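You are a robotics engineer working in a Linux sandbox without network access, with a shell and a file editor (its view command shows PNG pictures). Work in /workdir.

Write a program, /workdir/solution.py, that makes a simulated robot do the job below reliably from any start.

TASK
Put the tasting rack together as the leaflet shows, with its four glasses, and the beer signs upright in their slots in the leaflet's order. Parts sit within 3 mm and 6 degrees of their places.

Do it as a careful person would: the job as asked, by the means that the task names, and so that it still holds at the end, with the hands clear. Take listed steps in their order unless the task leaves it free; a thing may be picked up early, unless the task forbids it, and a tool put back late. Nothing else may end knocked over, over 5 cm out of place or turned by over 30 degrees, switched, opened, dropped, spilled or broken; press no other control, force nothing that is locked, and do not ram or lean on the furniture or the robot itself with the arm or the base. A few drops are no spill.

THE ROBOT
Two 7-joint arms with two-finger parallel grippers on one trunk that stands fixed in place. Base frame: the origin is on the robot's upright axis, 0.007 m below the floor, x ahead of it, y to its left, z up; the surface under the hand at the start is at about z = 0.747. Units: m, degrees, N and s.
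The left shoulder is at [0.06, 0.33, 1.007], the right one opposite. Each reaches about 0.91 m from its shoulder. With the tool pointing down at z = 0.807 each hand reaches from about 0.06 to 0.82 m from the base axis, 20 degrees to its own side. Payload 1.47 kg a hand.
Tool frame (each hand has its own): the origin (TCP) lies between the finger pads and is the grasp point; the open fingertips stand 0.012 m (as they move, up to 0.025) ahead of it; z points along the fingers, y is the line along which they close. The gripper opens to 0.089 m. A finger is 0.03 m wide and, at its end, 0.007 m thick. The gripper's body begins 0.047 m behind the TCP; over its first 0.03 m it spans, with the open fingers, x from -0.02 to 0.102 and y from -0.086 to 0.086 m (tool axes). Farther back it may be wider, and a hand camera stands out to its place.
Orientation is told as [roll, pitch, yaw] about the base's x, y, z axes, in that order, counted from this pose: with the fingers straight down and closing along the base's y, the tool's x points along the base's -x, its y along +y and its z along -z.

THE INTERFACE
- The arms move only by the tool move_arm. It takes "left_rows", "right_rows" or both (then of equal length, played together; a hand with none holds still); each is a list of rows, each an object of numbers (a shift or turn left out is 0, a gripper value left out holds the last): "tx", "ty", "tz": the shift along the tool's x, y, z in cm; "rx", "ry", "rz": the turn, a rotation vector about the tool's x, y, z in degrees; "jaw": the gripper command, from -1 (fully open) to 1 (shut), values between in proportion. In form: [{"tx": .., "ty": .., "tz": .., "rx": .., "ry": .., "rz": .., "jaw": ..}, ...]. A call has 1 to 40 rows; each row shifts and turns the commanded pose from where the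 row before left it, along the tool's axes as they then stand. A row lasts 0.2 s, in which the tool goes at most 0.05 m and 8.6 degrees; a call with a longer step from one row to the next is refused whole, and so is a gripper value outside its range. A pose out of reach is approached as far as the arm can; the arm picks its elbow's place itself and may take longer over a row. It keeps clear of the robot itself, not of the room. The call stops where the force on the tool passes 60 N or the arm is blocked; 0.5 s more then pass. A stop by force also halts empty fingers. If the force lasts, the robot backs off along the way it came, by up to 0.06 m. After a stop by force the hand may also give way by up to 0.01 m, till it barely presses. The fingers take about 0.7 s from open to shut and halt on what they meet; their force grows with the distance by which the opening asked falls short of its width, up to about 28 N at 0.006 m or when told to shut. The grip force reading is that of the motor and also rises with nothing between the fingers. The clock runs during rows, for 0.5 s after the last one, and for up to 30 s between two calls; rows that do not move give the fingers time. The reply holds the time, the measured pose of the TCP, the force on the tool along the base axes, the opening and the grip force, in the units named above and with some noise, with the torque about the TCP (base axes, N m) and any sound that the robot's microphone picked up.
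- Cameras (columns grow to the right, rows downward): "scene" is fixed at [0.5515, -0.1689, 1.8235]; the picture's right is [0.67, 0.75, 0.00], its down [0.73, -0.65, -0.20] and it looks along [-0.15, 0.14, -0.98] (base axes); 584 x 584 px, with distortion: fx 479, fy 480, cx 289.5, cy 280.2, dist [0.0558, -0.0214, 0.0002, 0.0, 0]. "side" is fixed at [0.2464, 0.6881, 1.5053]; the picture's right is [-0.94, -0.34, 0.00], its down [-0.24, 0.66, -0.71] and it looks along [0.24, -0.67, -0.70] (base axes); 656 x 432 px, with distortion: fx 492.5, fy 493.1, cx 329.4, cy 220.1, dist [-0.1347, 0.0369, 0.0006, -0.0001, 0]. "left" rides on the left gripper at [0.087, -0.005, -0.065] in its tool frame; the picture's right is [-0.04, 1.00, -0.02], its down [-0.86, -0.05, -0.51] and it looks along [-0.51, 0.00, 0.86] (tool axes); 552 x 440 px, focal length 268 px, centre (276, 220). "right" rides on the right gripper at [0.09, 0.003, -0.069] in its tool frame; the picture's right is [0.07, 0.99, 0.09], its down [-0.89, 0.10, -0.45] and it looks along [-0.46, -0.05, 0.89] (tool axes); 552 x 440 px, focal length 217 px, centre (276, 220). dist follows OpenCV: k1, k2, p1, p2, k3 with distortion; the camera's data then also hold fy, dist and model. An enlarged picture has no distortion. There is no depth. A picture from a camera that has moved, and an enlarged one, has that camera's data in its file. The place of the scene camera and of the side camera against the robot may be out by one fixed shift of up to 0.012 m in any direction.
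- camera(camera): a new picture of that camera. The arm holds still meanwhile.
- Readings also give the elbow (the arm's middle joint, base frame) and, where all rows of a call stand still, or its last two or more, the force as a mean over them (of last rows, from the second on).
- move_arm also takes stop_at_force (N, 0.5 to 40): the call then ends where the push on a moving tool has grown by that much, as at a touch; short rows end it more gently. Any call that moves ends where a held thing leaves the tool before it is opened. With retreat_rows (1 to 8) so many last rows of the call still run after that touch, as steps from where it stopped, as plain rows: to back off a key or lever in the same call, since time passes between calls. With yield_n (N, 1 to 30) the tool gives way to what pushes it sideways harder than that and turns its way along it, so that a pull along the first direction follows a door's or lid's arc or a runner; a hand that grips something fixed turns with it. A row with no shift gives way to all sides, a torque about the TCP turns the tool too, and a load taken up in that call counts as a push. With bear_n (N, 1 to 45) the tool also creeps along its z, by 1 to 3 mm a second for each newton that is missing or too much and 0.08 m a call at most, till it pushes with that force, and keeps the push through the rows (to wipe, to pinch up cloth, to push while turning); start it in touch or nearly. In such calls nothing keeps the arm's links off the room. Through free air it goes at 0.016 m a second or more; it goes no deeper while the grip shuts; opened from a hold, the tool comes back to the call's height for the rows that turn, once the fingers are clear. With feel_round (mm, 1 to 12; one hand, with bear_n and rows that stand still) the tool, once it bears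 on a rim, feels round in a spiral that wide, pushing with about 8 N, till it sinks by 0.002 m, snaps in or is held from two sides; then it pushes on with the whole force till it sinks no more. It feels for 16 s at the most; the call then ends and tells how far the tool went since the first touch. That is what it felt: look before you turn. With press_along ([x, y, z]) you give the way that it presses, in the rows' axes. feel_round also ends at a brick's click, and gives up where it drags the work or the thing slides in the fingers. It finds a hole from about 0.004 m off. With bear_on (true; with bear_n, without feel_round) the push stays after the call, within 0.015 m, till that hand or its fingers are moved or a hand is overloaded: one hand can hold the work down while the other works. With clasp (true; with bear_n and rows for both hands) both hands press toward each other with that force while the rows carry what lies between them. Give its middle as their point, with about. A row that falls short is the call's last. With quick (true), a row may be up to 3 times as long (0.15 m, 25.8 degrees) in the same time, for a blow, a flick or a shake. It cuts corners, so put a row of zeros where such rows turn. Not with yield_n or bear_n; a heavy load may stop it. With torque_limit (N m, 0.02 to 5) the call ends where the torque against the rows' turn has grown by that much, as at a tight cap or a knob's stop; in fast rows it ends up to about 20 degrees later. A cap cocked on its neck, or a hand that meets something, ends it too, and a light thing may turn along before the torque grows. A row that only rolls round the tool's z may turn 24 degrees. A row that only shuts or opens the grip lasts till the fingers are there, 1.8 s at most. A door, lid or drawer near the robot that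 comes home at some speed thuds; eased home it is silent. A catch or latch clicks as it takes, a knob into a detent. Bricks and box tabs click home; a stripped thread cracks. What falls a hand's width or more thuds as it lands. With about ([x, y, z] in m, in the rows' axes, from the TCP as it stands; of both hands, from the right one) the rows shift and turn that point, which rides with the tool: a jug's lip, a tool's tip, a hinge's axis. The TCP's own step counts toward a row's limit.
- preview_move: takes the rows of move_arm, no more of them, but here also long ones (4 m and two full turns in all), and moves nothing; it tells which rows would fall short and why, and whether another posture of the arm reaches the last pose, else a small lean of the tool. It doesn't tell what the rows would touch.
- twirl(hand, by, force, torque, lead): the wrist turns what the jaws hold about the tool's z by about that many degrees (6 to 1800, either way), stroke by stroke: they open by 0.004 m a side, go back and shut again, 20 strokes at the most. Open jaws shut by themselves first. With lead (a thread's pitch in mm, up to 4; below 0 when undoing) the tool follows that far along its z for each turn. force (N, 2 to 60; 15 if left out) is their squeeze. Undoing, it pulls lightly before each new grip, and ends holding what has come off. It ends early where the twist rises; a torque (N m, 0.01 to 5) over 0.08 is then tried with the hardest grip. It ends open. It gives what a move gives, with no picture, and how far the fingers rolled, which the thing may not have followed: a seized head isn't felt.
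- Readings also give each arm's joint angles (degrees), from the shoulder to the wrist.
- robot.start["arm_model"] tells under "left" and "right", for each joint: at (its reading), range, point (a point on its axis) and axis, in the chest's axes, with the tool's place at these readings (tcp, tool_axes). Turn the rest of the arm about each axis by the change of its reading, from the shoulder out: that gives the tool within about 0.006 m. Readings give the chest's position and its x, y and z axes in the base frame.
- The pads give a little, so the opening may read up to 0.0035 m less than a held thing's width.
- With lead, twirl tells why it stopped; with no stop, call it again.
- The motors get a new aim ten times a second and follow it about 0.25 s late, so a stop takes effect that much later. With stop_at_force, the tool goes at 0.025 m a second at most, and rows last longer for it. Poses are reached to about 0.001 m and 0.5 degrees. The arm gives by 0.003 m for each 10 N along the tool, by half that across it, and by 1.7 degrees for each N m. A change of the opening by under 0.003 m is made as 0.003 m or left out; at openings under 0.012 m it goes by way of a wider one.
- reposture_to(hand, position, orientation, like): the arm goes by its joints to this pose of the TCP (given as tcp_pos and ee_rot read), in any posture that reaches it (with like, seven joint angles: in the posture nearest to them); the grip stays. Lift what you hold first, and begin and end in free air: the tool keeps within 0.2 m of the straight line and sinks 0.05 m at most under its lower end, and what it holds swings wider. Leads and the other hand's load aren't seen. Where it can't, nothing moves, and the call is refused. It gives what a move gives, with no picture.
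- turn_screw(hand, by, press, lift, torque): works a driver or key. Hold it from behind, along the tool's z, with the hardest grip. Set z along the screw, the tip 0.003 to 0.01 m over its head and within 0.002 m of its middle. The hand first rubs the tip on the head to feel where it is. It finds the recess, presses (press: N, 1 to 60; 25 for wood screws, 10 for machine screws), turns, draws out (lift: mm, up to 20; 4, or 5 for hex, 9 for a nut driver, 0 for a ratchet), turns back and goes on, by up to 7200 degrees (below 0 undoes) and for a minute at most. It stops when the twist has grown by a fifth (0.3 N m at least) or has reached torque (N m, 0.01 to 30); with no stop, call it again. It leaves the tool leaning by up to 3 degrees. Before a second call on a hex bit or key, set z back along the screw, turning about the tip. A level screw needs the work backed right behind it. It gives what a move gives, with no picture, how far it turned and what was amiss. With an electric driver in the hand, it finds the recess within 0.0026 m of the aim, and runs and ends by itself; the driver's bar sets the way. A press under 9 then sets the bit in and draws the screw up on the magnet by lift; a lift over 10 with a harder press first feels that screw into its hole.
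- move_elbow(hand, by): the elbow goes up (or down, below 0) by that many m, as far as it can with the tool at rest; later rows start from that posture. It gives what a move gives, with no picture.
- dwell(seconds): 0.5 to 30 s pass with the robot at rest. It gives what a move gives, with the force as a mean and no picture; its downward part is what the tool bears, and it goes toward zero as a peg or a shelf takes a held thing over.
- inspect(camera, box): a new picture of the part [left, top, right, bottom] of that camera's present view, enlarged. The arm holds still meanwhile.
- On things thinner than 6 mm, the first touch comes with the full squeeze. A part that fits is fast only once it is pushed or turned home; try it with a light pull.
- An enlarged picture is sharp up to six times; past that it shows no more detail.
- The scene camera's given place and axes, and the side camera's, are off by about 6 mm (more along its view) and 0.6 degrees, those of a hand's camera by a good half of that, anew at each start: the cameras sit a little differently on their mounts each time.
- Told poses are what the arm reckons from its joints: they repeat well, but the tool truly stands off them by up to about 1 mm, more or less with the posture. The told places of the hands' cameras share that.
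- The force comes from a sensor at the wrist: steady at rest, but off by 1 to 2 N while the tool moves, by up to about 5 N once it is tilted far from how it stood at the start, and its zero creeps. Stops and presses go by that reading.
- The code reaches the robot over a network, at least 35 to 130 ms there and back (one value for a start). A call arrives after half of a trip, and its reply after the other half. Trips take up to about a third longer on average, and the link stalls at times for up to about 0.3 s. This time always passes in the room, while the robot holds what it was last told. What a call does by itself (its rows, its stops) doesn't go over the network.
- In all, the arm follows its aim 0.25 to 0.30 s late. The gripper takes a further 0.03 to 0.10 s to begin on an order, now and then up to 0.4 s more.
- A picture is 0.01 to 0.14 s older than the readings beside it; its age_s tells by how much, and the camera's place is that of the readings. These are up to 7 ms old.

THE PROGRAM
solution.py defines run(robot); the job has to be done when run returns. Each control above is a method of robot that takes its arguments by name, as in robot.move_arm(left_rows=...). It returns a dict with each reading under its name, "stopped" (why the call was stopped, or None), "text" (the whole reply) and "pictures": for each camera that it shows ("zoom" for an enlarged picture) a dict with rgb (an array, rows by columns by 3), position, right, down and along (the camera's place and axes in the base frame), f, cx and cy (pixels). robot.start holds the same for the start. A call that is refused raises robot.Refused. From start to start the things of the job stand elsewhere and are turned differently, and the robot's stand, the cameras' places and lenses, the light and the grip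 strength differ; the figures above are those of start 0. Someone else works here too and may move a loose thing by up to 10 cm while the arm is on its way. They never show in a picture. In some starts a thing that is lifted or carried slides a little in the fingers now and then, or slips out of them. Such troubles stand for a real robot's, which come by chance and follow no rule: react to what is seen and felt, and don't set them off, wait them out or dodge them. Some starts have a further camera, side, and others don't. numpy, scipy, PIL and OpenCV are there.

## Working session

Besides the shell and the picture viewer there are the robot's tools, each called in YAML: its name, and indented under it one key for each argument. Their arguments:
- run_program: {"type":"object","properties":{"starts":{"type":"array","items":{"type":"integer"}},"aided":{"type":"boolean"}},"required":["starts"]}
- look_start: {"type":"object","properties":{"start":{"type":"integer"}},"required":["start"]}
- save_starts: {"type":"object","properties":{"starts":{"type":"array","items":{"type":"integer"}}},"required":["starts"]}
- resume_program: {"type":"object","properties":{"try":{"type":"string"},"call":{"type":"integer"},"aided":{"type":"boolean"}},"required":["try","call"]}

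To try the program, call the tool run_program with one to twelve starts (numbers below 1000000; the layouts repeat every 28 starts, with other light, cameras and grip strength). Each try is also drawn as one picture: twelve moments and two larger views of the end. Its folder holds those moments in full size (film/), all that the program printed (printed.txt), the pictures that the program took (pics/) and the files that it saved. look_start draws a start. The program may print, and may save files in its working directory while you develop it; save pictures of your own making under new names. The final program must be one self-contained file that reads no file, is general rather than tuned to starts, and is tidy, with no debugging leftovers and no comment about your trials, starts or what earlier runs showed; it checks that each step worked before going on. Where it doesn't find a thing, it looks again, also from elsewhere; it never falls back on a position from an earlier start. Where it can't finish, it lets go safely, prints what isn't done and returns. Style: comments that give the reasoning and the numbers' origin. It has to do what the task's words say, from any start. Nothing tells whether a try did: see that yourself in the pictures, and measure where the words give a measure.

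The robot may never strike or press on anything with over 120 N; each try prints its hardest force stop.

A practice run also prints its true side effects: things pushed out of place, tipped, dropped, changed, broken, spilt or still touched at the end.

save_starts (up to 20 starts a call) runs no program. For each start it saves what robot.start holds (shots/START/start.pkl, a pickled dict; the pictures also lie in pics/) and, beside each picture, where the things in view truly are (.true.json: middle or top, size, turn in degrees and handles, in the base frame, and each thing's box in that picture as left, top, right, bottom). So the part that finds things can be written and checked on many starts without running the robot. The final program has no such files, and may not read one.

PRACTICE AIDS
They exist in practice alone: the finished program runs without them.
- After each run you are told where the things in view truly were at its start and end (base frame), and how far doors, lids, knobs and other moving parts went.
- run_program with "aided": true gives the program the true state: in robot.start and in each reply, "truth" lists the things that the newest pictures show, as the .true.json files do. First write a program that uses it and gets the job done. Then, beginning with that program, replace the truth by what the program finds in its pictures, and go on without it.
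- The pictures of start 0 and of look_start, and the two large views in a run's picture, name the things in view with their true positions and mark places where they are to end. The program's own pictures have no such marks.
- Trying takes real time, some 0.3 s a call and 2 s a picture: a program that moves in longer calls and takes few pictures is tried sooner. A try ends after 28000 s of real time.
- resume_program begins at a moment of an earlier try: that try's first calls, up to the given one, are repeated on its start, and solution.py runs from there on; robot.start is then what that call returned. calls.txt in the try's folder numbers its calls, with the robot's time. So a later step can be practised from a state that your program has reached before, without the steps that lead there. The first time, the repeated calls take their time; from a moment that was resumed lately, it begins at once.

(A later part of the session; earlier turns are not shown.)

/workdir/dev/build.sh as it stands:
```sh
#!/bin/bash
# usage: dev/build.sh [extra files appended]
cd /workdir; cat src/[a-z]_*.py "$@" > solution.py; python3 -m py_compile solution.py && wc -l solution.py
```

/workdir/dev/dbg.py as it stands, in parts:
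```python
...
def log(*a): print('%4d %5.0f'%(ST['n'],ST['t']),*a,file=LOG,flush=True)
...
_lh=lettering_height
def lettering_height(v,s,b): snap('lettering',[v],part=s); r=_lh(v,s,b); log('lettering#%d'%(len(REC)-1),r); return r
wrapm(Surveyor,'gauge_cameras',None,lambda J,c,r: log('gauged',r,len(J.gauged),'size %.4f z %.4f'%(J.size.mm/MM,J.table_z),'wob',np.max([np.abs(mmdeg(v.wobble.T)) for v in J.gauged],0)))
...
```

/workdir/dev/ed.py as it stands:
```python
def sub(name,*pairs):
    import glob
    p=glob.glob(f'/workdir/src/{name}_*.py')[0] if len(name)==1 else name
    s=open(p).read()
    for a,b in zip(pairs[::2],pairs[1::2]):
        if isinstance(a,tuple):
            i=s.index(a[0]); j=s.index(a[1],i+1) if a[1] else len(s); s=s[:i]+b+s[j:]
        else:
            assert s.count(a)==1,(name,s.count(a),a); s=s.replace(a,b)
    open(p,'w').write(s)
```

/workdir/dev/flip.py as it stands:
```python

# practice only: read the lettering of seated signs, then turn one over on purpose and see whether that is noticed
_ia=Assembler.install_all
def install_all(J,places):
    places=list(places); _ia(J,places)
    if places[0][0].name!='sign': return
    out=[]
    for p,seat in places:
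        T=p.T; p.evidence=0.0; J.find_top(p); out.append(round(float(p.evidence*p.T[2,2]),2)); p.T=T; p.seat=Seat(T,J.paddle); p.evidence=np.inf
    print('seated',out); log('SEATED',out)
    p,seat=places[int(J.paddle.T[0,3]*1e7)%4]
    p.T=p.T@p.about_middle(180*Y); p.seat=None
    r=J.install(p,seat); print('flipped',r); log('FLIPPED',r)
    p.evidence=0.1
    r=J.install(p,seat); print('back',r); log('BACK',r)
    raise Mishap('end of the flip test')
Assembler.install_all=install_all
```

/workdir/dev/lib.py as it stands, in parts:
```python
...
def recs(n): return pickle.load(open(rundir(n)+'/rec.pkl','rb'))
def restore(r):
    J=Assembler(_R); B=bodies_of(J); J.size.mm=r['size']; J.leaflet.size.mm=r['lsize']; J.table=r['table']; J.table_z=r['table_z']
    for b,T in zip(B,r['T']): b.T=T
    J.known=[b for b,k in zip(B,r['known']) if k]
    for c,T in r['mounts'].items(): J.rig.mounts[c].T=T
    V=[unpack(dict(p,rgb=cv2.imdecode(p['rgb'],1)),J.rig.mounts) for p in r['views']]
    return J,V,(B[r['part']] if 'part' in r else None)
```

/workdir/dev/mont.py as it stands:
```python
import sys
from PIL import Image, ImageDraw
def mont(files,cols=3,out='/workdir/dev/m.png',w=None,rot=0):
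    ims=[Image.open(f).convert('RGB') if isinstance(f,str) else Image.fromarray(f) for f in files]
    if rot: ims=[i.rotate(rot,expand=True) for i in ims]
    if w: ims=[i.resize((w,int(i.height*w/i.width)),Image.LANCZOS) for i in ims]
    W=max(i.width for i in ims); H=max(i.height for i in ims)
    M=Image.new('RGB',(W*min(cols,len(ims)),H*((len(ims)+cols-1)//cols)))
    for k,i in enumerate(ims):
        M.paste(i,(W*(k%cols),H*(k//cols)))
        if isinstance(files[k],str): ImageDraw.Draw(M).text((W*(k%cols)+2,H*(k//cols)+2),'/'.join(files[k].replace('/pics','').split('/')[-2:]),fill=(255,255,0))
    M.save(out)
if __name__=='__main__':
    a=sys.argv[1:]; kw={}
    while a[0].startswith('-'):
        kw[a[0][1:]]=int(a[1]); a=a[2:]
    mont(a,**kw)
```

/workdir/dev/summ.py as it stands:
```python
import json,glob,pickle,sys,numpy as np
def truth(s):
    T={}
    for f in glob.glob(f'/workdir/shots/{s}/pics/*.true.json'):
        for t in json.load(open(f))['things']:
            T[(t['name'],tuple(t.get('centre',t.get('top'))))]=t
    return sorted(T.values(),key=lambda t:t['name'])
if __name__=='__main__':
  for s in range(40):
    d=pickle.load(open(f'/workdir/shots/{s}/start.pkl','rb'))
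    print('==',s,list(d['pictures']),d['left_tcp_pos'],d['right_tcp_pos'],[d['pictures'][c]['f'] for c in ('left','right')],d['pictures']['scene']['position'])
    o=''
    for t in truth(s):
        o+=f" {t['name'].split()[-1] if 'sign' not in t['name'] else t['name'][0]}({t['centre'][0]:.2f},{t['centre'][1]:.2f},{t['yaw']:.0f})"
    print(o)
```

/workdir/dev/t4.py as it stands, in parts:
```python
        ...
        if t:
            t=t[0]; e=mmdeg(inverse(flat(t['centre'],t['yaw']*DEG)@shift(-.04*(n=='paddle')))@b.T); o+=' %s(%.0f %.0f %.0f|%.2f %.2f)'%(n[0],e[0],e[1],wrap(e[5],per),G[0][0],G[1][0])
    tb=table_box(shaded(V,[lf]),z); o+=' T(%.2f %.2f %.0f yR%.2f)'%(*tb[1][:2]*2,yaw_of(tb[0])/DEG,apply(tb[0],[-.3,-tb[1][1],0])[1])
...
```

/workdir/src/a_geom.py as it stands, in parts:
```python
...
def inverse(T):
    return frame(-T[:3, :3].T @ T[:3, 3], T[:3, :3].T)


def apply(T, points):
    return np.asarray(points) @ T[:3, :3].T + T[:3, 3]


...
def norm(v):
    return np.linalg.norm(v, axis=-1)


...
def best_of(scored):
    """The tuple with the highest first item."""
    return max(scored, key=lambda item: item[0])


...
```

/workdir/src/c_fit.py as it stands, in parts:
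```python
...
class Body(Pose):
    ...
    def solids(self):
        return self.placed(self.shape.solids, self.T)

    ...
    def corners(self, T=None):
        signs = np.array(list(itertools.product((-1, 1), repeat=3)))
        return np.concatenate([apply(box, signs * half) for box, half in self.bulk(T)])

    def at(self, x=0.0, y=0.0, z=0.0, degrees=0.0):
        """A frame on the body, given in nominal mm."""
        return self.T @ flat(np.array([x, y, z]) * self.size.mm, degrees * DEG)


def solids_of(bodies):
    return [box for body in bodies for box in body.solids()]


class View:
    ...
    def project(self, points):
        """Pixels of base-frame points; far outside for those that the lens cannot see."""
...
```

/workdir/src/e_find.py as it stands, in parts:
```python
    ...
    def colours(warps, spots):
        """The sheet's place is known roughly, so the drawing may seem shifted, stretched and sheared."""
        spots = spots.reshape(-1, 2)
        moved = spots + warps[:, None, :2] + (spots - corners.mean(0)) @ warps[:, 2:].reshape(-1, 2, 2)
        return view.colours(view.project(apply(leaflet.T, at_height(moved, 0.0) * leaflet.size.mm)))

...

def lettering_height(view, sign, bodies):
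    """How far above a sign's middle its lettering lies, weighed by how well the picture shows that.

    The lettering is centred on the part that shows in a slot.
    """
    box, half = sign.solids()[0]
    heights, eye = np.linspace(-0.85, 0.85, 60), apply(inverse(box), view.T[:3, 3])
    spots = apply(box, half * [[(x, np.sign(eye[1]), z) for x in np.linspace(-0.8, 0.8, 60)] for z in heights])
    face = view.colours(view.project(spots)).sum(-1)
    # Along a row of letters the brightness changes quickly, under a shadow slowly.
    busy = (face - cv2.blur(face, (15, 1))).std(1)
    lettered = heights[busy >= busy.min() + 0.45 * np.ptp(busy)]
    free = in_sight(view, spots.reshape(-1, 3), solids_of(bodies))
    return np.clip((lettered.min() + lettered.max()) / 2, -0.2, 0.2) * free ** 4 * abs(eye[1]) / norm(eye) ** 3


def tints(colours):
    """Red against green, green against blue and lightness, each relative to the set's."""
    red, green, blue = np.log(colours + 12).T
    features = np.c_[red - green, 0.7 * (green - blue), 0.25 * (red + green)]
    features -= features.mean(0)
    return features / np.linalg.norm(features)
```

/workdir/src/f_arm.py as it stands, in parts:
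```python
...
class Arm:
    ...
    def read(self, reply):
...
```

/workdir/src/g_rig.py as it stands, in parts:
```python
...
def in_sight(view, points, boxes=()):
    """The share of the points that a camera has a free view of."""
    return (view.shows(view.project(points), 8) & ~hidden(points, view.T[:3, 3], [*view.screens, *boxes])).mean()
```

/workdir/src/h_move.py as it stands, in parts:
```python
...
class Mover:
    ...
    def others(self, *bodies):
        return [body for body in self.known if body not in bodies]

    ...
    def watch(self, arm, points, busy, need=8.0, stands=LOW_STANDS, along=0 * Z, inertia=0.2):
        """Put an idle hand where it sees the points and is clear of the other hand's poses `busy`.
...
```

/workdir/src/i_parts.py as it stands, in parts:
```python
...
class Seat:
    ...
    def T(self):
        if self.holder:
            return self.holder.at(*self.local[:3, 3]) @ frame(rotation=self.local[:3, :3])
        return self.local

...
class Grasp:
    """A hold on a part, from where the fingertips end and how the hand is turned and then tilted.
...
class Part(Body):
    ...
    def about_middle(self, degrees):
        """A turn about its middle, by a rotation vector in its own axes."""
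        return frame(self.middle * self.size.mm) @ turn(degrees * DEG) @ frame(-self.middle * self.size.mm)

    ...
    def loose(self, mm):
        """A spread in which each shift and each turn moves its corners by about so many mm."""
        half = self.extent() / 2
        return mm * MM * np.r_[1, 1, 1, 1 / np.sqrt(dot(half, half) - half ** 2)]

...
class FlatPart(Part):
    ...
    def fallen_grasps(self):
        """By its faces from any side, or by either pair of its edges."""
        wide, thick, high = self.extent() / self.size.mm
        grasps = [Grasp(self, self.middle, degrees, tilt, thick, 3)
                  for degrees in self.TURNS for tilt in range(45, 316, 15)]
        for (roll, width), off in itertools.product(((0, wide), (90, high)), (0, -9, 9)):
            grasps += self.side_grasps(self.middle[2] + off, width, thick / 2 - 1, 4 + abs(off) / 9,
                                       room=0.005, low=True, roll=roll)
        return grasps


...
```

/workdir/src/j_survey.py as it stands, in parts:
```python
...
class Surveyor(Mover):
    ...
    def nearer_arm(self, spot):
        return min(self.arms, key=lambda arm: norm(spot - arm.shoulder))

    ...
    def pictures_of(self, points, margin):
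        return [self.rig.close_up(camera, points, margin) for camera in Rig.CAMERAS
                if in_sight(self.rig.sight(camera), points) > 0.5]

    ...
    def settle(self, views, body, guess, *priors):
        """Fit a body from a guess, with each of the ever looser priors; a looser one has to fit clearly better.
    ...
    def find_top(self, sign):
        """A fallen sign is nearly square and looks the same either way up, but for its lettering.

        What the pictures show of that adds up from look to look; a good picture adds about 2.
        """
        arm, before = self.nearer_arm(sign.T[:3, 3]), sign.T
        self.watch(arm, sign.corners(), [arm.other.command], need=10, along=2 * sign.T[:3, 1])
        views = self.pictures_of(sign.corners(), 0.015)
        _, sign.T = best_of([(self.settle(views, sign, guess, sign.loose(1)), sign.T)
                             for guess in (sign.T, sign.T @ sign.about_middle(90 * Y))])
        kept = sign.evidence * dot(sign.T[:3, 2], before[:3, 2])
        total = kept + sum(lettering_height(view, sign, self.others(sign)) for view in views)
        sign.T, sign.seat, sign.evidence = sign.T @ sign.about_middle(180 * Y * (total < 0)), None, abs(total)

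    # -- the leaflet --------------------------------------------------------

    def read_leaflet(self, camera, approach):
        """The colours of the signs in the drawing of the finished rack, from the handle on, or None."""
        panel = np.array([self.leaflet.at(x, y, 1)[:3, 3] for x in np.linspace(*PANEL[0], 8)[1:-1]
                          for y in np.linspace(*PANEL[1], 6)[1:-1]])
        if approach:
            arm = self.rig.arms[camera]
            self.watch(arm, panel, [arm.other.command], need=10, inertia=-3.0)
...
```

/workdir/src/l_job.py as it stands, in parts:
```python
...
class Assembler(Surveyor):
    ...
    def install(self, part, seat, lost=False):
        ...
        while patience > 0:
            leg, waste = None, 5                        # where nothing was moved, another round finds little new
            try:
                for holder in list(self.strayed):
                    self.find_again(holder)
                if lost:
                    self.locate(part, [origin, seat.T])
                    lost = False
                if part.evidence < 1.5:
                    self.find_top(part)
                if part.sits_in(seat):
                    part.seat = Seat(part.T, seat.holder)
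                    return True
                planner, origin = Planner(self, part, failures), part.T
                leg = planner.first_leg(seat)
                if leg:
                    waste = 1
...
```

run_program:
  starts: [280,281,282,283,285,286]
  aided: true

```text
start 280: the program ran to its end; ended at 572 s after 224 calls; force stops 0; side effects: none; picture: runs/037_start280/film.png
truly, at the start (base frame, m): tasting paddle middle [0.46, -0.058, 0.756], turned -108.0 degrees; rack upright middle [0.407, -0.436, 0.786], turned 94.0 degrees; rack upright middle [0.509, -0.429, 0.786], turned 92.0 degrees; glass rail middle [0.635, -0.054, 0.764], turned -95.0 degrees; tasting glass middle [0.34, 0.001, 0.794], turned 124.0 degrees; tasting glass middle [0.396, 0.334, 0.794], turned 171.0 degrees; tasting glass middle [0.399, 0.172, 0.794], turned -103.0 degrees; tasting glass middle [0.667, 0.391, 0.794], turned 123.0 degrees; red beer sign middle [0.426, -0.352, 0.777], turned 94.0 degrees; green beer sign middle [0.373, -0.355, 0.777], turned 94.0 degrees; yellow beer sign middle [0.479, -0.348, 0.777], turned 94.0 degrees; black beer sign middle [0.533, -0.345, 0.777], turned 94.0 degrees; wooden rest middle [0.613, -0.017, 0.752], turned -110.0 degrees; slotted block middle [0.455, -0.386, 0.756], turned -86.0 degrees
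truly, at the end (base frame, m): tasting paddle middle [0.461, -0.057, 0.756], turned -108.0 degrees; rack upright middle [0.54, 0.119, 0.786], turned 72.0 degrees; rack upright middle [0.447, -0.167, 0.786], turned 72.0 degrees; glass rail middle [0.494, -0.023, 0.812], turned -108.0 degrees; tasting glass middle [0.34, 0.001, 0.794], turned 124.0 degrees; tasting glass middle [0.396, 0.334, 0.794], turned 171.0 degrees; tasting glass middle [0.399, 0.172, 0.794], turned -103.0 degrees; tasting glass middle [0.667, 0.391, 0.794], turned 123.0 degrees; red beer sign middle [0.47, 0.091, 0.777], turned 72.0 degrees; green beer sign middle [0.45, 0.027, 0.777], turned 72.0 degrees; yellow beer sign middle [0.428, -0.038, 0.777], turned 72.0 degrees; black beer sign middle [0.407, -0.103, 0.777], turned 72.0 degrees; rack leaflet middle [0.821, -0.102, 0.89], turned -99.0 degrees; slotted block middle [0.455, -0.386, 0.756], turned -86.0 degrees; wooden rest middle [0.613, -0.017, 0.752], turned -110.0 degrees
seated [0.6, 0.66, 0.06, 0.56]
Looking again: no hand can bring the sign to its place.
Looking again: no hand can bring the sign to its place.
Looking again: no hand can bring the sign to its place.
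flipped False
Looking again: no hand can bring the sign to its place.
Looking again: no hand can bring the sign to its place.
Looking again: no hand can bring the sign to its place.
back False
Giving up: end of the flip test.
Not in place: sign, glass, glass, glass, glass.
BAD bygr u[(0.2), (0.2)] r[(1.5)] s[(0.5), (0.7), (1.2), (0.6)] g[(173.4), (155.1), (165.2), (161.4)]

start 281: the program ran to its end; ended at 563 s after 262 calls; force stops 0; side effects: none; picture: runs/037_start281/film.png
truly, at the start (base frame, m): tasting paddle middle [0.45, 0.063, 0.749], turned 81.0 degrees; rack upright middle [0.385, -0.348, 0.779], turned 86.0 degrees; rack upright middle [0.487, -0.355, 0.779], turned 86.0 degrees; glass rail middle [0.579, 0.124, 0.758], turned 107.0 degrees; tasting glass middle [0.287, 0.117, 0.787], turned -171.0 degrees; tasting glass middle [0.489, 0.472, 0.787], turned 28.0 degrees; tasting glass middle [0.391, 0.385, 0.787], turned 105.0 degrees; tasting glass middle [0.632, 0.336, 0.787], turned -2.0 degrees; red beer sign middle [0.416, -0.268, 0.771], turned 86.0 degrees; green beer sign middle [0.363, -0.264, 0.771], turned 86.0 degrees; yellow beer sign middle [0.521, -0.276, 0.771], turned -94.0 degrees; black beer sign middle [0.468, -0.272, 0.771], turned -94.0 degrees; wooden rest middle [0.577, 0.102, 0.746], turned -99.0 degrees; slotted block middle [0.439, -0.306, 0.749], turned -94.0 degrees
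truly, at the end (base frame, m): tasting paddle middle [0.451, 0.063, 0.749], turned 81.0 degrees; rack upright middle [0.4, -0.121, 0.779], turned 80.0 degrees; rack upright middle [0.448, 0.173, 0.779], turned 81.0 degrees; glass rail middle [0.424, 0.026, 0.805], turned 80.0 degrees; tasting glass middle [0.287, 0.117, 0.787], turned -171.0 degrees; tasting glass middle [0.489, 0.472, 0.787], turned 28.0 degrees; tasting glass middle [0.391, 0.385, 0.787], turned 105.0 degrees; tasting glass middle [0.632, 0.336, 0.787], turned -2.0 degrees; red beer sign middle [0.464, -0.082, 0.771], turned 81.0 degrees; green beer sign middle [0.475, -0.016, 0.771], turned 81.0 degrees; yellow beer sign middle [0.485, 0.05, 0.771], turned -99.0 degrees; black beer sign middle [0.497, 0.117, 0.771], turned -99.0 degrees; slotted block middle [0.439, -0.306, 0.749], turned -94.0 degrees; wooden rest middle [0.577, 0.102, 0.746], turned -99.0 degrees; rack leaflet middle [0.777, -0.019, 0.867], turned -85.0 degrees
seated [-0.0, 0.58, 0.63, 0.66]
flipped True
back True
Giving up: end of the flip test.
Not in place: glass, glass, glass, glass.
BAD bygr u[(0.3), (0.3)] r[(0.6)] s[(1.1), (1.0), (0.8), (1.1)] g[(154.5), (154.7), (181.8), (226.3)]

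start 282: the program ran to its end; ended at 654 s after 300 calls; force stops 0; side effects: none; picture: runs/037_start282/film.png
truly, at the start (base frame, m): tasting paddle middle [0.465, 0.016, 0.75], turned 91.0 degrees; rack upright middle [0.479, -0.383, 0.779], turned 53.0 degrees; rack upright middle [0.558, -0.441, 0.779], turned 53.0 degrees; glass rail middle [0.688, -0.043, 0.759], turned -80.0 degrees; tasting glass middle [0.483, 0.257, 0.787], turned -97.0 degrees; tasting glass middle [0.37, 0.328, 0.787], turned 50.0 degrees; tasting glass middle [0.675, 0.312, 0.787], turned -39.0 degrees; tasting glass middle [0.756, 0.211, 0.787], turned -140.0 degrees; red beer sign middle [0.627, -0.394, 0.771], turned 53.0 degrees; green beer sign middle [0.504, -0.303, 0.771], turned 53.0 degrees; yellow beer sign middle [0.586, -0.364, 0.771], turned 53.0 degrees; black beer sign middle [0.545, -0.333, 0.771], turned 53.0 degrees; slotted block middle [0.545, -0.376, 0.75], turned -127.0 degrees; wooden rest middle [0.681, -0.047, 0.747], turned -83.0 degrees
truly, at the end (base frame, m): tasting paddle middle [0.466, 0.016, 0.75], turned 91.0 degrees; rack upright middle [0.45, -0.167, 0.779], turned 91.0 degrees; rack upright middle [0.444, 0.121, 0.779], turned 91.0 degrees; glass rail middle [0.447, -0.023, 0.804], turned -89.0 degrees; tasting glass middle [0.483, 0.257, 0.787], turned -97.0 degrees; tasting glass middle [0.37, 0.328, 0.787], turned 50.0 degrees; tasting glass middle [0.675, 0.312, 0.787], turned -39.0 degrees; tasting glass middle [0.756, 0.211, 0.787], turned -140.0 degrees; red beer sign middle [0.504, -0.12, 0.771], turned 91.0 degrees; green beer sign middle [0.503, -0.055, 0.771], turned 91.0 degrees; yellow beer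 sign middle [0.502, 0.01, 0.771], turned 91.0 degrees; black beer sign middle [0.5, 0.076, 0.771], turned 92.0 degrees; slotted block middle [0.545, -0.376, 0.75], turned -127.0 degrees; wooden rest middle [0.681, -0.047, 0.747], turned -83.0 degrees
seated [0.57, 0.5, 1.02, 0.58]
flipped True
back True
Giving up: end of the flip test.
Not in place: glass, glass, glass, glass.
BAD by/1gr u[(0.6), (0.6)] r[(0.9)] s[(0.6), (0.9), (0.8), (0.9)] g[(187.4), (250.9), (314.9), (379.2)]

start 283: the program ran to its end; ended at 654 s after 306 calls; force stops 0; side effects: none; picture: runs/037_start283/film.png
truly, at the start (base frame, m): tasting paddle middle [0.512, 0.086, 0.751], turned -100.0 degrees; rack upright middle [0.509, -0.377, 0.782], turned 100.0 degrees; rack upright middle [0.615, -0.359, 0.782], turned 100.0 degrees; glass rail middle [0.643, 0.06, 0.76], turned 82.0 degrees; tasting glass middle [0.47, 0.426, 0.79], turned -142.0 degrees; tasting glass middle [0.666, 0.393, 0.79], turned -121.0 degrees; tasting glass middle [0.799, 0.213, 0.79], turned 56.0 degrees; tasting glass middle [0.866, 0.368, 0.79], turned -154.0 degrees; yellow beer sign middle [0.63, -0.27, 0.773], turned 100.0 degrees; green beer sign middle [0.465, -0.298, 0.773], turned 100.0 degrees; red beer sign middle [0.52, -0.288, 0.773], turned -80.0 degrees; black beer sign middle [0.575, -0.279, 0.773], turned -80.0 degrees; slotted block middle [0.554, -0.321, 0.751], turned -80.0 degrees; wooden rest middle [0.654, 0.043, 0.747], turned -87.0 degrees; rack leaflet middle [0.861, -0.075, 0.885], turned -96.0 degrees
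truly, at the end (base frame, m): tasting paddle middle [0.512, 0.086, 0.751], turned -100.0 degrees; rack upright middle [0.566, 0.279, 0.782], turned -100.0 degrees; rack upright middle [0.514, -0.029, 0.782], turned 80.0 degrees; glass rail middle [0.541, 0.125, 0.81], turned 80.0 degrees; tasting glass middle [0.47, 0.426, 0.79], turned -142.0 degrees; tasting glass middle [0.666, 0.393, 0.79], turned -121.0 degrees; tasting glass middle [0.799, 0.213, 0.79], turned 56.0 degrees; tasting glass middle [0.866, 0.368, 0.79], turned -154.0 degrees; yellow beer sign middle [0.499, 0.24, 0.773], turned -100.0 degrees; green beer sign middle [0.487, 0.17, 0.773], turned 80.0 degrees; red beer sign middle [0.475, 0.1, 0.773], turned -100.0 degrees; black beer sign middle [0.463, 0.03, 0.773], turned 81.0 degrees; slotted block middle [0.554, -0.321, 0.751], turned -81.0 degrees; wooden rest middle [0.654, 0.043, 0.747], turned -87.0 degrees; rack leaflet middle [0.861, -0.075, 0.885], turned -96.0 degrees
Looking again: the sign slipped out of the fingers.
seated [0.74, 0.73, 0.47, 0.37]
flipped True
back True
Giving up: end of the flip test.
Not in place: glass, glass, glass, glass.
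BAD brgy u[(0.2), (0.2)] r[(1.0)] s[(0.7), (0.3), (0.3), (0.7)] g[(337.5), (292.6), (259.4), (197.1)]

start 285: the program ran to its end; ended at 547 s after 264 calls; force stops 0; side effects: none; picture: runs/037_start285/film.png
truly, at the start (base frame, m): tasting paddle middle [0.463, -0.012, 0.743], turned -75.0 degrees; rack upright middle [0.584, -0.352, 0.772], turned 94.0 degrees; rack upright middle [0.682, -0.345, 0.772], turned 94.0 degrees; glass rail middle [0.649, -0.009, 0.749], turned 90.0 degrees; tasting glass middle [0.609, 0.29, 0.78], turned -39.0 degrees; tasting glass middle [0.293, 0.408, 0.78], turned -24.0 degrees; tasting glass middle [0.315, 0.226, 0.78], turned 78.0 degrees; tasting glass middle [0.469, 0.392, 0.78], turned -146.0 degrees; red beer sign middle [0.704, -0.265, 0.764], turned 94.0 degrees; green beer sign middle [0.602, -0.272, 0.764], turned -86.0 degrees; yellow beer sign middle [0.551, -0.275, 0.764], turned -86.0 degrees; black beer sign middle [0.653, -0.269, 0.764], turned 94.0 degrees; wooden rest middle [0.62, 0.018, 0.74], turned -88.0 degrees; rack leaflet middle [0.803, 0.132, 0.861], turned -85.0 degrees
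truly, at the end (base frame, m): tasting paddle middle [0.464, -0.011, 0.743], turned -75.0 degrees; rack upright middle [0.435, 0.17, 0.772], turned 105.0 degrees; rack upright middle [0.51, -0.106, 0.772], turned 105.0 degrees; glass rail middle [0.472, 0.032, 0.797], turned 105.0 degrees; tasting glass middle [0.609, 0.29, 0.78], turned -39.0 degrees; tasting glass middle [0.293, 0.408, 0.78], turned -24.0 degrees; tasting glass middle [0.315, 0.226, 0.78], turned 78.0 degrees; tasting glass middle [0.469, 0.392, 0.78], turned -146.0 degrees; red beer sign middle [0.394, 0.11, 0.764], turned 106.0 degrees; green beer sign middle [0.411, 0.049, 0.764], turned -74.0 degrees; yellow beer sign middle [0.428, -0.014, 0.764], turned -75.0 degrees; black beer sign middle [0.445, -0.076, 0.764], turned 105.0 degrees; slotted block middle [0.629, -0.304, 0.743], turned -86.0 degrees; wooden rest middle [0.619, 0.018, 0.74], turned -87.0 degrees
seated [0.02, -0.0, -0.0, 0.0]
flipped True
back True
Giving up: end of the flip test.
Not in place: glass, glass, glass, glass.
BAD bygr u[(0.4), (0.4)] r[(1.0)] s[(0.3), (0.4), (0.2), (1.5)] g[(341.5), (280.4), (221.3), (166.6)]

start 286: the program ran to its end; ended at 668 s after 285 calls; force stops 0; side effects: none; picture: runs/037_start286/film.png
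truly, at the start (base frame, m): tasting paddle middle [0.452, 0.122, 0.759], turned -89.0 degrees; rack upright middle [0.5, -0.246, 0.79], turned 64.0 degrees; rack upright middle [0.596, -0.289, 0.79], turned 66.0 degrees; glass rail middle [0.589, 0.151, 0.768], turned 106.0 degrees; tasting glass middle [0.392, 0.538, 0.798], turned 3.0 degrees; tasting glass middle [0.603, 0.387, 0.798], turned -52.0 degrees; tasting glass middle [0.503, 0.419, 0.798], turned -95.0 degrees; tasting glass middle [0.318, 0.338, 0.798], turned -77.0 degrees; red beer sign middle [0.507, -0.157, 0.781], turned 66.0 degrees; green beer sign middle [0.657, -0.223, 0.781], turned 66.0 degrees; yellow beer sign middle [0.557, -0.179, 0.781], turned -114.0 degrees; black beer sign middle [0.607, -0.201, 0.781], turned -114.0 degrees; slotted block middle [0.567, -0.224, 0.759], turned -114.0 degrees; wooden rest middle [0.597, 0.134, 0.756], turned -91.0 degrees; rack leaflet middle [0.815, 0.159, 0.891], turned -94.0 degrees
truly, at the end (base frame, m): tasting paddle middle [0.452, 0.122, 0.759], turned -89.0 degrees; rack upright middle [0.47, 0.318, 0.79], turned 91.0 degrees; rack upright middle [0.474, 0.011, 0.79], turned 91.0 degrees; glass rail middle [0.472, 0.164, 0.817], turned 91.0 degrees; tasting glass middle [0.392, 0.538, 0.798], turned 3.0 degrees; tasting glass middle [0.603, 0.387, 0.798], turned -52.0 degrees; tasting glass middle [0.503, 0.419, 0.798], turned -95.0 degrees; tasting glass middle [0.318, 0.338, 0.798], turned -77.0 degrees; red beer sign middle [0.413, 0.268, 0.781], turned 91.0 degrees; green beer sign middle [0.414, 0.199, 0.781], turned 91.0 degrees; yellow beer sign middle [0.415, 0.129, 0.781], turned -89.0 degrees; black beer sign middle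 [0.415, 0.059, 0.781], turned -89.0 degrees; wooden rest middle [0.598, 0.134, 0.756], turned -91.0 degrees; rack leaflet middle [0.815, 0.159, 0.891], turned -94.0 degrees; slotted block middle [0.566, -0.223, 0.759], turned -114.0 degrees
seated [-0.0, 0.0, 0.08, -0.03]
Looking again: no place for the left hand to wait.
Looking again: no place for the left hand to wait.
flipped True
back True
Giving up: end of the flip test.
Not in place: glass, glass, glass, glass.
BAD byg/180r u[(0.5), (0.5)] r[(1.2)] s[(1.0), (1.5), (1.5), (1.4)] g[(318.7), (260.0), (207.9), (155.0)]
```

```bash
cd /workdir && cat dev/t27.py; grep -n "lettering\|FLIPPED\|BACK\|SEATED\|MISHAP\|PLAN sign" runs/037_start286/log.txt | cut -c1-170;  grep -n "lettering\|FLIPPED\|BACK\|SEATED\|MISHAP\|PLAN sign" runs/037_start283/log.txt | cut -c1-170
```

```text
exec(open('/workdir/dev/lib.py').read())
R=recs(sys.argv[1]); ims=[]
for k in sys.argv[2:]:
    J,V,p=restore(R[int(k)]); ims+=[draw(v,[p],J.others(p)) for v in V]
mont(ims,4,w=380)
110: 100   199 PLAN sign 2.65 left w5 (0, 0, 0) [ 0.  0. 47.] from [ 0.506 -0.157  0.769] to [0.412 0.268 0.769] paddle 
136: 125   247 PLAN sign 2.52 right w5 (0, 0, 0) [ 0.  0. 47.] from [ 0.657 -0.224  0.769] to [0.413 0.198 0.769] paddle 
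156: 142   279 PLAN sign 2.02 right w5 (0, 0, 0) [ 0.  0. 47.] from [ 0.556 -0.179  0.769] to [0.414 0.129 0.769] paddle 
176: 159   309 PLAN sign 1.75 right w5 (0, 0, 0) [ 0.  0. 47.] from [ 0.607 -0.201  0.769] to [0.415 0.06  0.769] paddle 
197: 178   343 lettering#57 -0.001495076862595119
200: 181   347 lettering#58 -0.0
202: 184   349 lettering#59 -0.0
203: 184   349 lettering#60 0.07949558896561162
205: 187   352 lettering#61 -0.0
206: 187   352 lettering#62 -0.029210027327576174
207: 187   352 SEATED [-0.0, 0.0, 0.08, -0.03]
208: 187   352 PLAN sign 18.30 right w49 (90, -126, 0) [ -0. -24.  -1.] from [0.413 0.199 0.794] to [ 0.354 -0.111  0.753] None RELAY
209: 187   352 MISHAP no place for the left hand to wait
216: 194   394 PLAN sign 24.91 right w49 (90, -126, 0) [ -0. -24.  -1.] from [0.413 0.198 0.794] to [ 0.354 -0.111  0.753] None RELAY
217: 194   394 MISHAP no place for the left hand to wait
223: 200   430 PLAN sign 28.86 right w49 (270, 144, 0) [ -0. -22.  -6.] from [0.413 0.198 0.795] to [ 0.556 -0.179  0.794] block RELAY
242: 220   501 PLAN sign 17.81 right w5 (180, 225, 0) [17. -0. -5.] from [ 0.557 -0.179  0.795] to [ 0.501 -0.169  0.784] block RELAY
262: 238   563 PLAN sign 10.01 left w5 (0, 45, 0) [17.  0. 30.] from [ 0.501 -0.168  0.784] to [ 0.354 -0.124  0.76 ] None RELAY
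279: 254   621 PLAN sign 2.18 left w5 (0, 0, 0) [ 0.  0. 47.] from [ 0.352 -0.124  0.759] to [0.413 0.199 0.769] paddle 
303: 276   657 FLIPPED True
305: 279   662 lettering#86 -0.0012297369199257134
306: 279   662 lettering#87 -0.059505532572097106
307: 279   662 BACK True
308: 279   662 MISHAP end of the flip test
118: 105   208 PLAN sign 4.59 right w49 (270, -12, 0) [ 0.  5. 37.] from [ 0.631 -0.27   0.76 ] to [0.499 0.239 0.76 ] paddle 
139: 123   243 PLAN sign 2.07 right w5 (0, 0, 0) [ 0.  0. 48.] from [ 0.465 -0.298  0.76 ] to [0.487 0.17  0.76 ] paddle 
161: 142   278 PLAN sign 1.77 right w5 (0, 0, 0) [ 0.  0. 48.] from [ 0.521 -0.288  0.76 ] to [0.475 0.1   0.76 ] paddle 
181: 160   308 PLAN sign 1.53 right w5 (0, 0, 0) [ 0.  0. 48.] from [ 0.576 -0.28   0.76 ] to [0.463 0.03  0.76 ] paddle 
191: 169   328 MISHAP the sign slipped out of the fingers
199: 177   334 PLAN sign 5.30 right w5 (0, 12, 0) [ 5.  0. 47.] from [0.462 0.024 0.76 ] to [ 0.465 -0.298  0.76 ] block RELAY
219: 195   372 PLAN sign 1.65 right w5 (180, 0, 0) [ 0.  0. 48.] from [ 0.466 -0.297  0.761] to [0.463 0.03  0.76 ] paddle 
239: 214   410 lettering#67 0.742918124796556
240: 216   410 lettering#68 0.7150885682340992
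241: 216   410 lettering#69 0.011786564506208092
242: 218   410 lettering#70 0.4689440135662546
243: 218   410 lettering#71 0.005257991047634225
244: 220   410 lettering#72 0.3626217609090424
245: 220   410 lettering#73 0.0047391494064642
246: 220   410 SEATED [0.74, 0.73, 0.47, 0.37]
247: 220   410 PLAN sign 18.33 right w49 (270, -126, 0) [ 0. 24. -1.] from [0.498 0.239 0.786] to [ 0.383 -0.109  0.744] None RELAY
262: 233   473 PLAN sign 7.23 right w49 (90, 54, 0) [ 0. 24. 26.] from [ 0.384 -0.109  0.743] to [0.498 0.239 0.76 ] paddle 
285: 254   519 FLIPPED True
287: 257   525 lettering#81 0.0
288: 257   525 lettering#82 -0.4380362766221936
289: 257   525 PLAN sign 18.47 right w49 (270, -126, 0) [ 0. 24. -1.] from [0.499 0.24  0.785] to [ 0.383 -0.109  0.744] None RELAY
307: 276   589 lettering#85 0.26806289784825155
308: 276   589 lettering#86 2.0654055454848583
309: 276   589 PLAN sign 8.11 right w49 (270, -45, 0) [ 0. 23. 29.] from [ 0.385 -0.111  0.743] to [0.499 0.239 0.76 ] paddle 
333: 298   642 BACK True
334: 298   642 MISHAP end of the flip test
```

```bash
cd /workdir && cat dev/lib.py; cat > dev/t28.py <<'EOF'
exec(open('/workdir/dev/lib.py').read())
ims=[]
for run in sys.argv[1:]:
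    R=recs(run)
    for k,r in enumerate(R):
        if r['tag']!='lettering': continue
        J,V,s=restore(r); view=V[0]
        if r['views'][0]['cam']=='scene': continue
        box, half = s.solids()[0]
        eye=apply(inverse(box), view.T[:3, 3])
        spots = apply(box, half * [[(x, np.sign(eye[1]), z) for x in np.linspace(-1.1, 1.1, 130)] for z in np.linspace(1.1,-1.1,120)])
        im=np.clip(view.colours(view.project(spots)),0,255).astype(np.uint8).copy()
        cv2.putText(im,'%s#%d'%(run[-3:],k),(0,10),0,0.4,(255,0,255)); cv2.putText(im,'%.2f d%.0f a%.0f'%(lettering_height(view,s,J.others(s)),norm(eye)*100,abs(eye[1])/norm(eye)*10),(0,116),0,0.4,(255,0,255))
        ims.append(im)
ims=ims[:60]
while len(ims)%10: ims.append(ims[0]*0)
cv2.imwrite('/workdir/dev/m.png',np.vstack([np.hstack(ims[i:i+10]) for i in range(0,len(ims),10)])[...,::-1])
EOF
python3 dev/t28.py 37_280 37_281 37_283 37_285 37_286
```

```text
import glob,pickle,sys,json,time
sys.path.insert(0,'/workdir/dev')
from mont import mont
from summ import truth
from rect import loadpic
for _f in sorted(glob.glob('/workdir/src/[a-z]_*.py')): exec(compile(open(_f).read(),_f,'exec'))
np.set_printoptions(precision=4,suppress=True,linewidth=160)
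def draw(view,bodies,others=(),gam=0.7,up=1):
    im=(255*(view.rgb/255.)**gam).astype(np.uint8)
    if up>1: im=cv2.resize(im,None,fx=up,fy=up,interpolation=cv2.INTER_CUBIC)
    for b in bodies:
        e=Edges(view,b,[*bodies,*others],12)
        for p,m in zip(e.pixels,e.matched()):
            q=((p+0.5)*up-0.5)*16
            cv2.circle(im,(int(q[0]),int(q[1])),18,(0,255,0) if m else (255,0,0),-1,cv2.LINE_AA,4)
    return im
def mmdeg(T):
    s=six_of(T); return np.round(np.r_[s[:3]/MM,s[3:]/DEG],2)
def tool_of(r,h): return frame(r[h+'_tcp_pos'],Rotation.from_euler('xyz',r[h+'_ee_rot'],degrees=True).as_matrix())@FINGERS_DOWN
def start_views(s,cams=('left','right','scene')):
    d=pickle.load(open(f'/workdir/shots/{s}/start.pkl','rb')); V=[]
    for c in cams:
        scr=[]
        for h in ('left','right'):
            T=tool_of(d,h); S=np.array(d['arm_model'][h]['point'][0])+d['chest position']
            scr+=finger_boxes(T,OPEN)+palm_boxes(T)+([] if h==c else camera_boxes(T)+Posture(S,T,np.array(d[h+'_elbow'])).boxes())
        V.append(View(d['pictures'][c],Error(),screens=scr))
    return V
def unpack(p,mounts):
    T=p['told']; pic=dict(rgb=p['rgb'],position=T[:3,3],right=T[:3,0],down=T[:3,1],along=T[:3,2],f=p['focal'][0],fy=p['focal'][1],cx=p['centre'][0]+.5,cy=p['centre'][1]+.5,dist=p['dist'])
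    v=View(pic,mounts[p['cam']],Error(p['wobble']),p['screens']); v.cam=p['cam']; return v
class _R: Refused=Exception; start=pickle.load(open('/workdir/shots/0/start.pkl','rb'))
def bodies_of(J): return [J.leaflet,J.paddle,J.block,J.rest,J.rail,*J.uprights,*J.signs,*J.glasses]
def rundir(n): return sorted(glob.glob('/workdir/runs/%03d_*'%int(n) if '_' not in str(n) else '/workdir/runs/%03d_start%s'%(int(n.split('_')[0]),n.split('_')[1])))[0]
def recs(n): return pickle.load(open(rundir(n)+'/rec.pkl','rb'))
def restore(r):
    J=Assembler(_R); B=bodies_of(J); J.size.mm=r['size']; J.leaflet.size.mm=r['lsize']; J.table=r['table']; J.table_z=r['table_z']
    for b,T in zip(B,r['T']): b.T=T
    J.known=[b for b,k in zip(B,r['known']) if k]
    for c,T in r['mounts'].items(): J.rig.mounts[c].T=T
    V=[unpack(dict(p,rgb=cv2.imdecode(p['rgb'],1)),J.rig.mounts) for p in r['views']]
    return J,V,(B[r['part']] if 'part' in r else None)
```

View /workdir/dev/m.png

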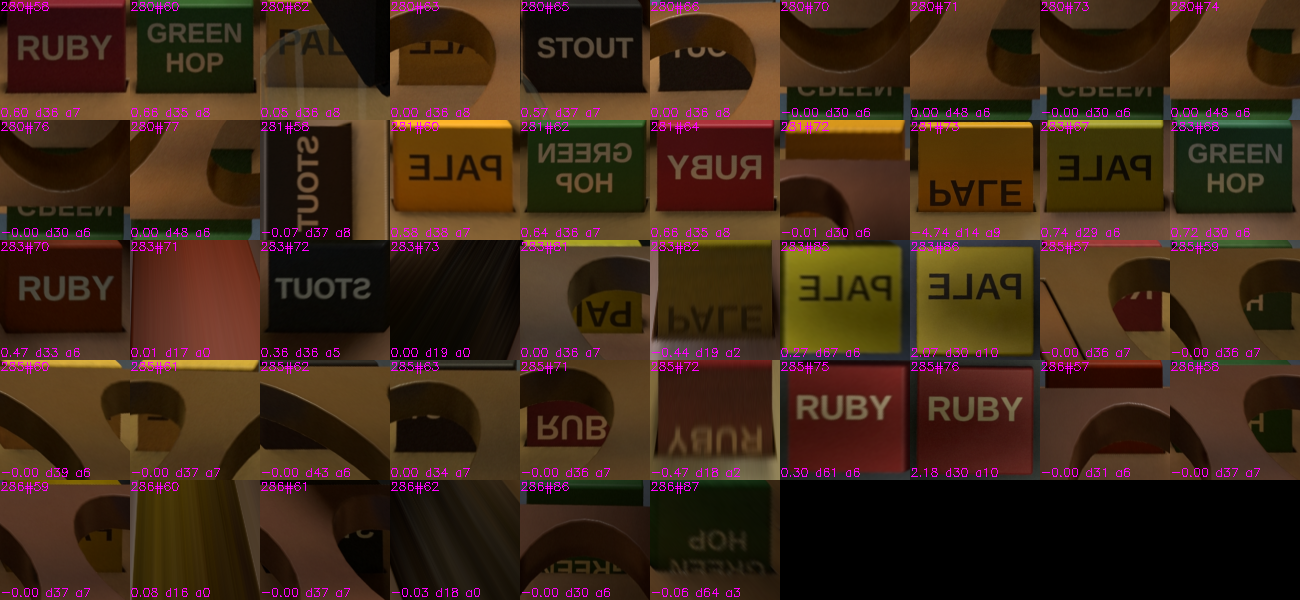

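```bash
cd /workdir && cat > /tmp/e2.py <<'EOF'
exec(open('dev/ed.py').read())
sub('e',('def lettering_height','def tints'),'''def lettering_height(view, sign, bodies):
    """How far above a sign's middle its lettering lies, weighed by how well the picture shows that.

    The lettering is centred on the part that shows in a slot. It is under half as high as the sign and over
    0.6 times as wide, so a broad band of it tells of a frame that is a quarter turn off, and counts for nothing.
    """
    box, half = sign.solids()[0]
    heights, eye = np.linspace(-0.85, 0.85, 60), apply(inverse(box), view.T[:3, 3])
    spots = apply(box, half * [[(x, np.sign(eye[1]), z) for x in np.linspace(-0.8, 0.8, 60)] for z in heights])
    face = view.colours(view.project(spots)).sum(-1)
    # Along a row of letters the brightness changes quickly, under a shadow slowly.
    busy = (face - cv2.blur(face, (15, 1))).std(1)
    lettered = heights[busy >= busy.min() + 0.45 * np.ptp(busy)]
    free = in_sight(view, spots.reshape(-1, 3), solids_of(bodies))
    weight = (np.ptp(lettered) < 1.05) * free ** 4 * abs(eye[1]) / norm(eye) ** 3
    return np.clip((lettered.min() + lettered.max()) / 2, -0.2, 0.2) * weight


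''')
sub('j',('        arm, before = self.nearer_arm(sign.T','    # -- the leaflet'),
'''        faces = np.array([sign.at(*spot)[:3, 3] for spot in itertools.product((-18, 0, 18), (-5, 5), (4, 14, 24))])
        near = self.nearer_arm(faces.mean(0))
        for arm in (near, near.other):
            self.watch(arm, faces, [arm.other.command], need=20, along=0.6 * sign.T[:3, 1])
        views, results = self.pictures_of(sign.corners(), 0.015), []
        for guess, evidence in ((sign.T, sign.evidence), (sign.T @ sign.about_middle(90 * Y), 0.0)):
            score = self.settle(views, sign, guess, sign.loose(1))
            evidence += sum(lettering_height(view, sign, self.others(sign)) for view in views)
            results.append((score + abs(evidence), abs(evidence), sign.T @ sign.about_middle(180 * Y * (evidence < 0))))
        _, sign.evidence, sign.T = best_of(results)
        sign.seat = None

''')
EOF
python3 /tmp/e2.py; cat > dev/t29.py <<'EOF'
exec(open('/workdir/dev/lib.py').read())
ims=[]
for d in sorted(glob.glob('/workdir/runs/0[23]*/log.txt')):
    if 'lettering' not in open(d).read(): continue
    try: R=pickle.load(open(d.replace('log.txt','rec.pkl'),'rb'))
    except Exception: continue
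    G=collections.defaultdict(list)
    for k,r in enumerate(R):
        if r['tag']=='lettering': G[r['n']].append(r)
    for n,rs in G.items():
        r=dict(rs[0],views=[x['views'][0] for x in rs])
        try: J,views,sign=restore(r)
        except Exception as e: print(d,e); break
        results=[]
        for guess in (sign.T,sign.T@sign.about_middle(90*Y)):
            score=J.settle(views,sign,guess,sign.loose(1))
            ev=sum(lettering_height(v,sign,J.others(sign)) for v in views)
            results.append((score+abs(ev),abs(ev),sign.T@sign.about_middle(180*Y*(ev<0))))
        _,e,sign.T=best_of(results); s=sign
        box, half = s.solids()[0]
        def q(view):
            eye=apply(inverse(box), view.T[:3, 3])
            spots = apply(box, half * [[(x*np.sign(-eye[1]), np.sign(eye[1]), z) for x in np.linspace(-1.1, 1.1, 90)] for z in np.linspace(1.1,-1.1,84)])
            return in_sight(view,spots[10:-10:5,10:-10:5].reshape(-1,3),solids_of(J.others(s)))**4*abs(eye[1])/norm(eye)**3,np.clip(view.colours(view.project(spots))*1.4,0,255).astype(np.uint8).copy()
        im=best_of(map(q,views))[1]
        cv2.putText(im,'%s_%s/%d'%(d.split('/')[3][1:3],d.split('/')[3][9:],n),(0,9),0,0.35,(255,0,255)); cv2.putText(im,'%.2f %.2f'%(e,sum(x[1] for x in results)-e),(0,81),0,0.4,(0,255,255))
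        ims.append(im)
print(len(ims))
while len(ims)%15: ims.append(ims[0]*0)
cv2.imwrite('/workdir/dev/m.png',np.vstack([np.hstack(ims[i:i+15]) for i in range(0,len(ims),15)])[...,::-1])
EOF
time python3 dev/t29.py
```

```text
86
real	0m27.717s
user	0m31.083s
sys	0m0.963s
```

View /workdir/dev/m.png

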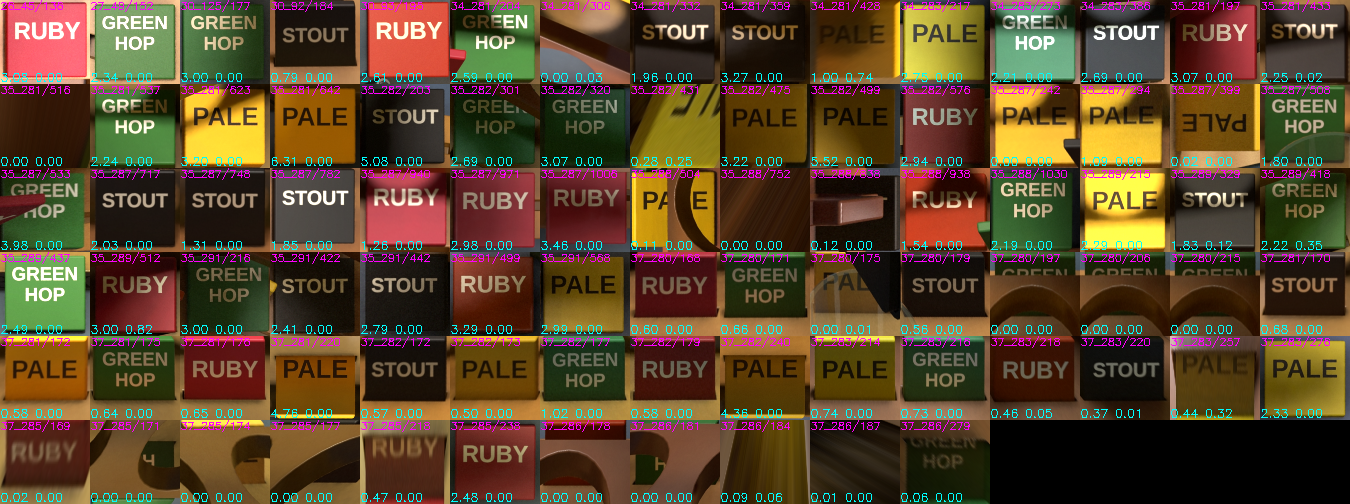

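```bash
cd /workdir && cat > /tmp/e3.py <<'EOF'
exec(open('dev/ed.py').read())
sub('i','''        """By its faces from any side, or by either pair of its edges."""''','''        """By its faces from any side, or less deeply where room is short; or by either pair of its edges."""''',
'''                  for degrees in self.TURNS for tilt in range(45, 316, 15)]
''','''                  for degrees in self.TURNS for tilt in range(45, 316, 15)]
        grasps += [Grasp(self, self.middle + (9 + abs(tilt) / 9) * Z, degrees, tilt, thick, 4, roll=roll)
                   for degrees in self.TURNS for tilt in (0, 45, -45) for roll in (90, 180, 270)]
''')
sub('l','part.evidence < 1.5','part.evidence < 1.0')
sub('j','a good picture adds about 2.','one good picture adds more than 1.')
EOF
python3 /tmp/e3.py; dev/build.sh dev/dbg.py dev/flip.py
```

```text
2808 solution.py
```

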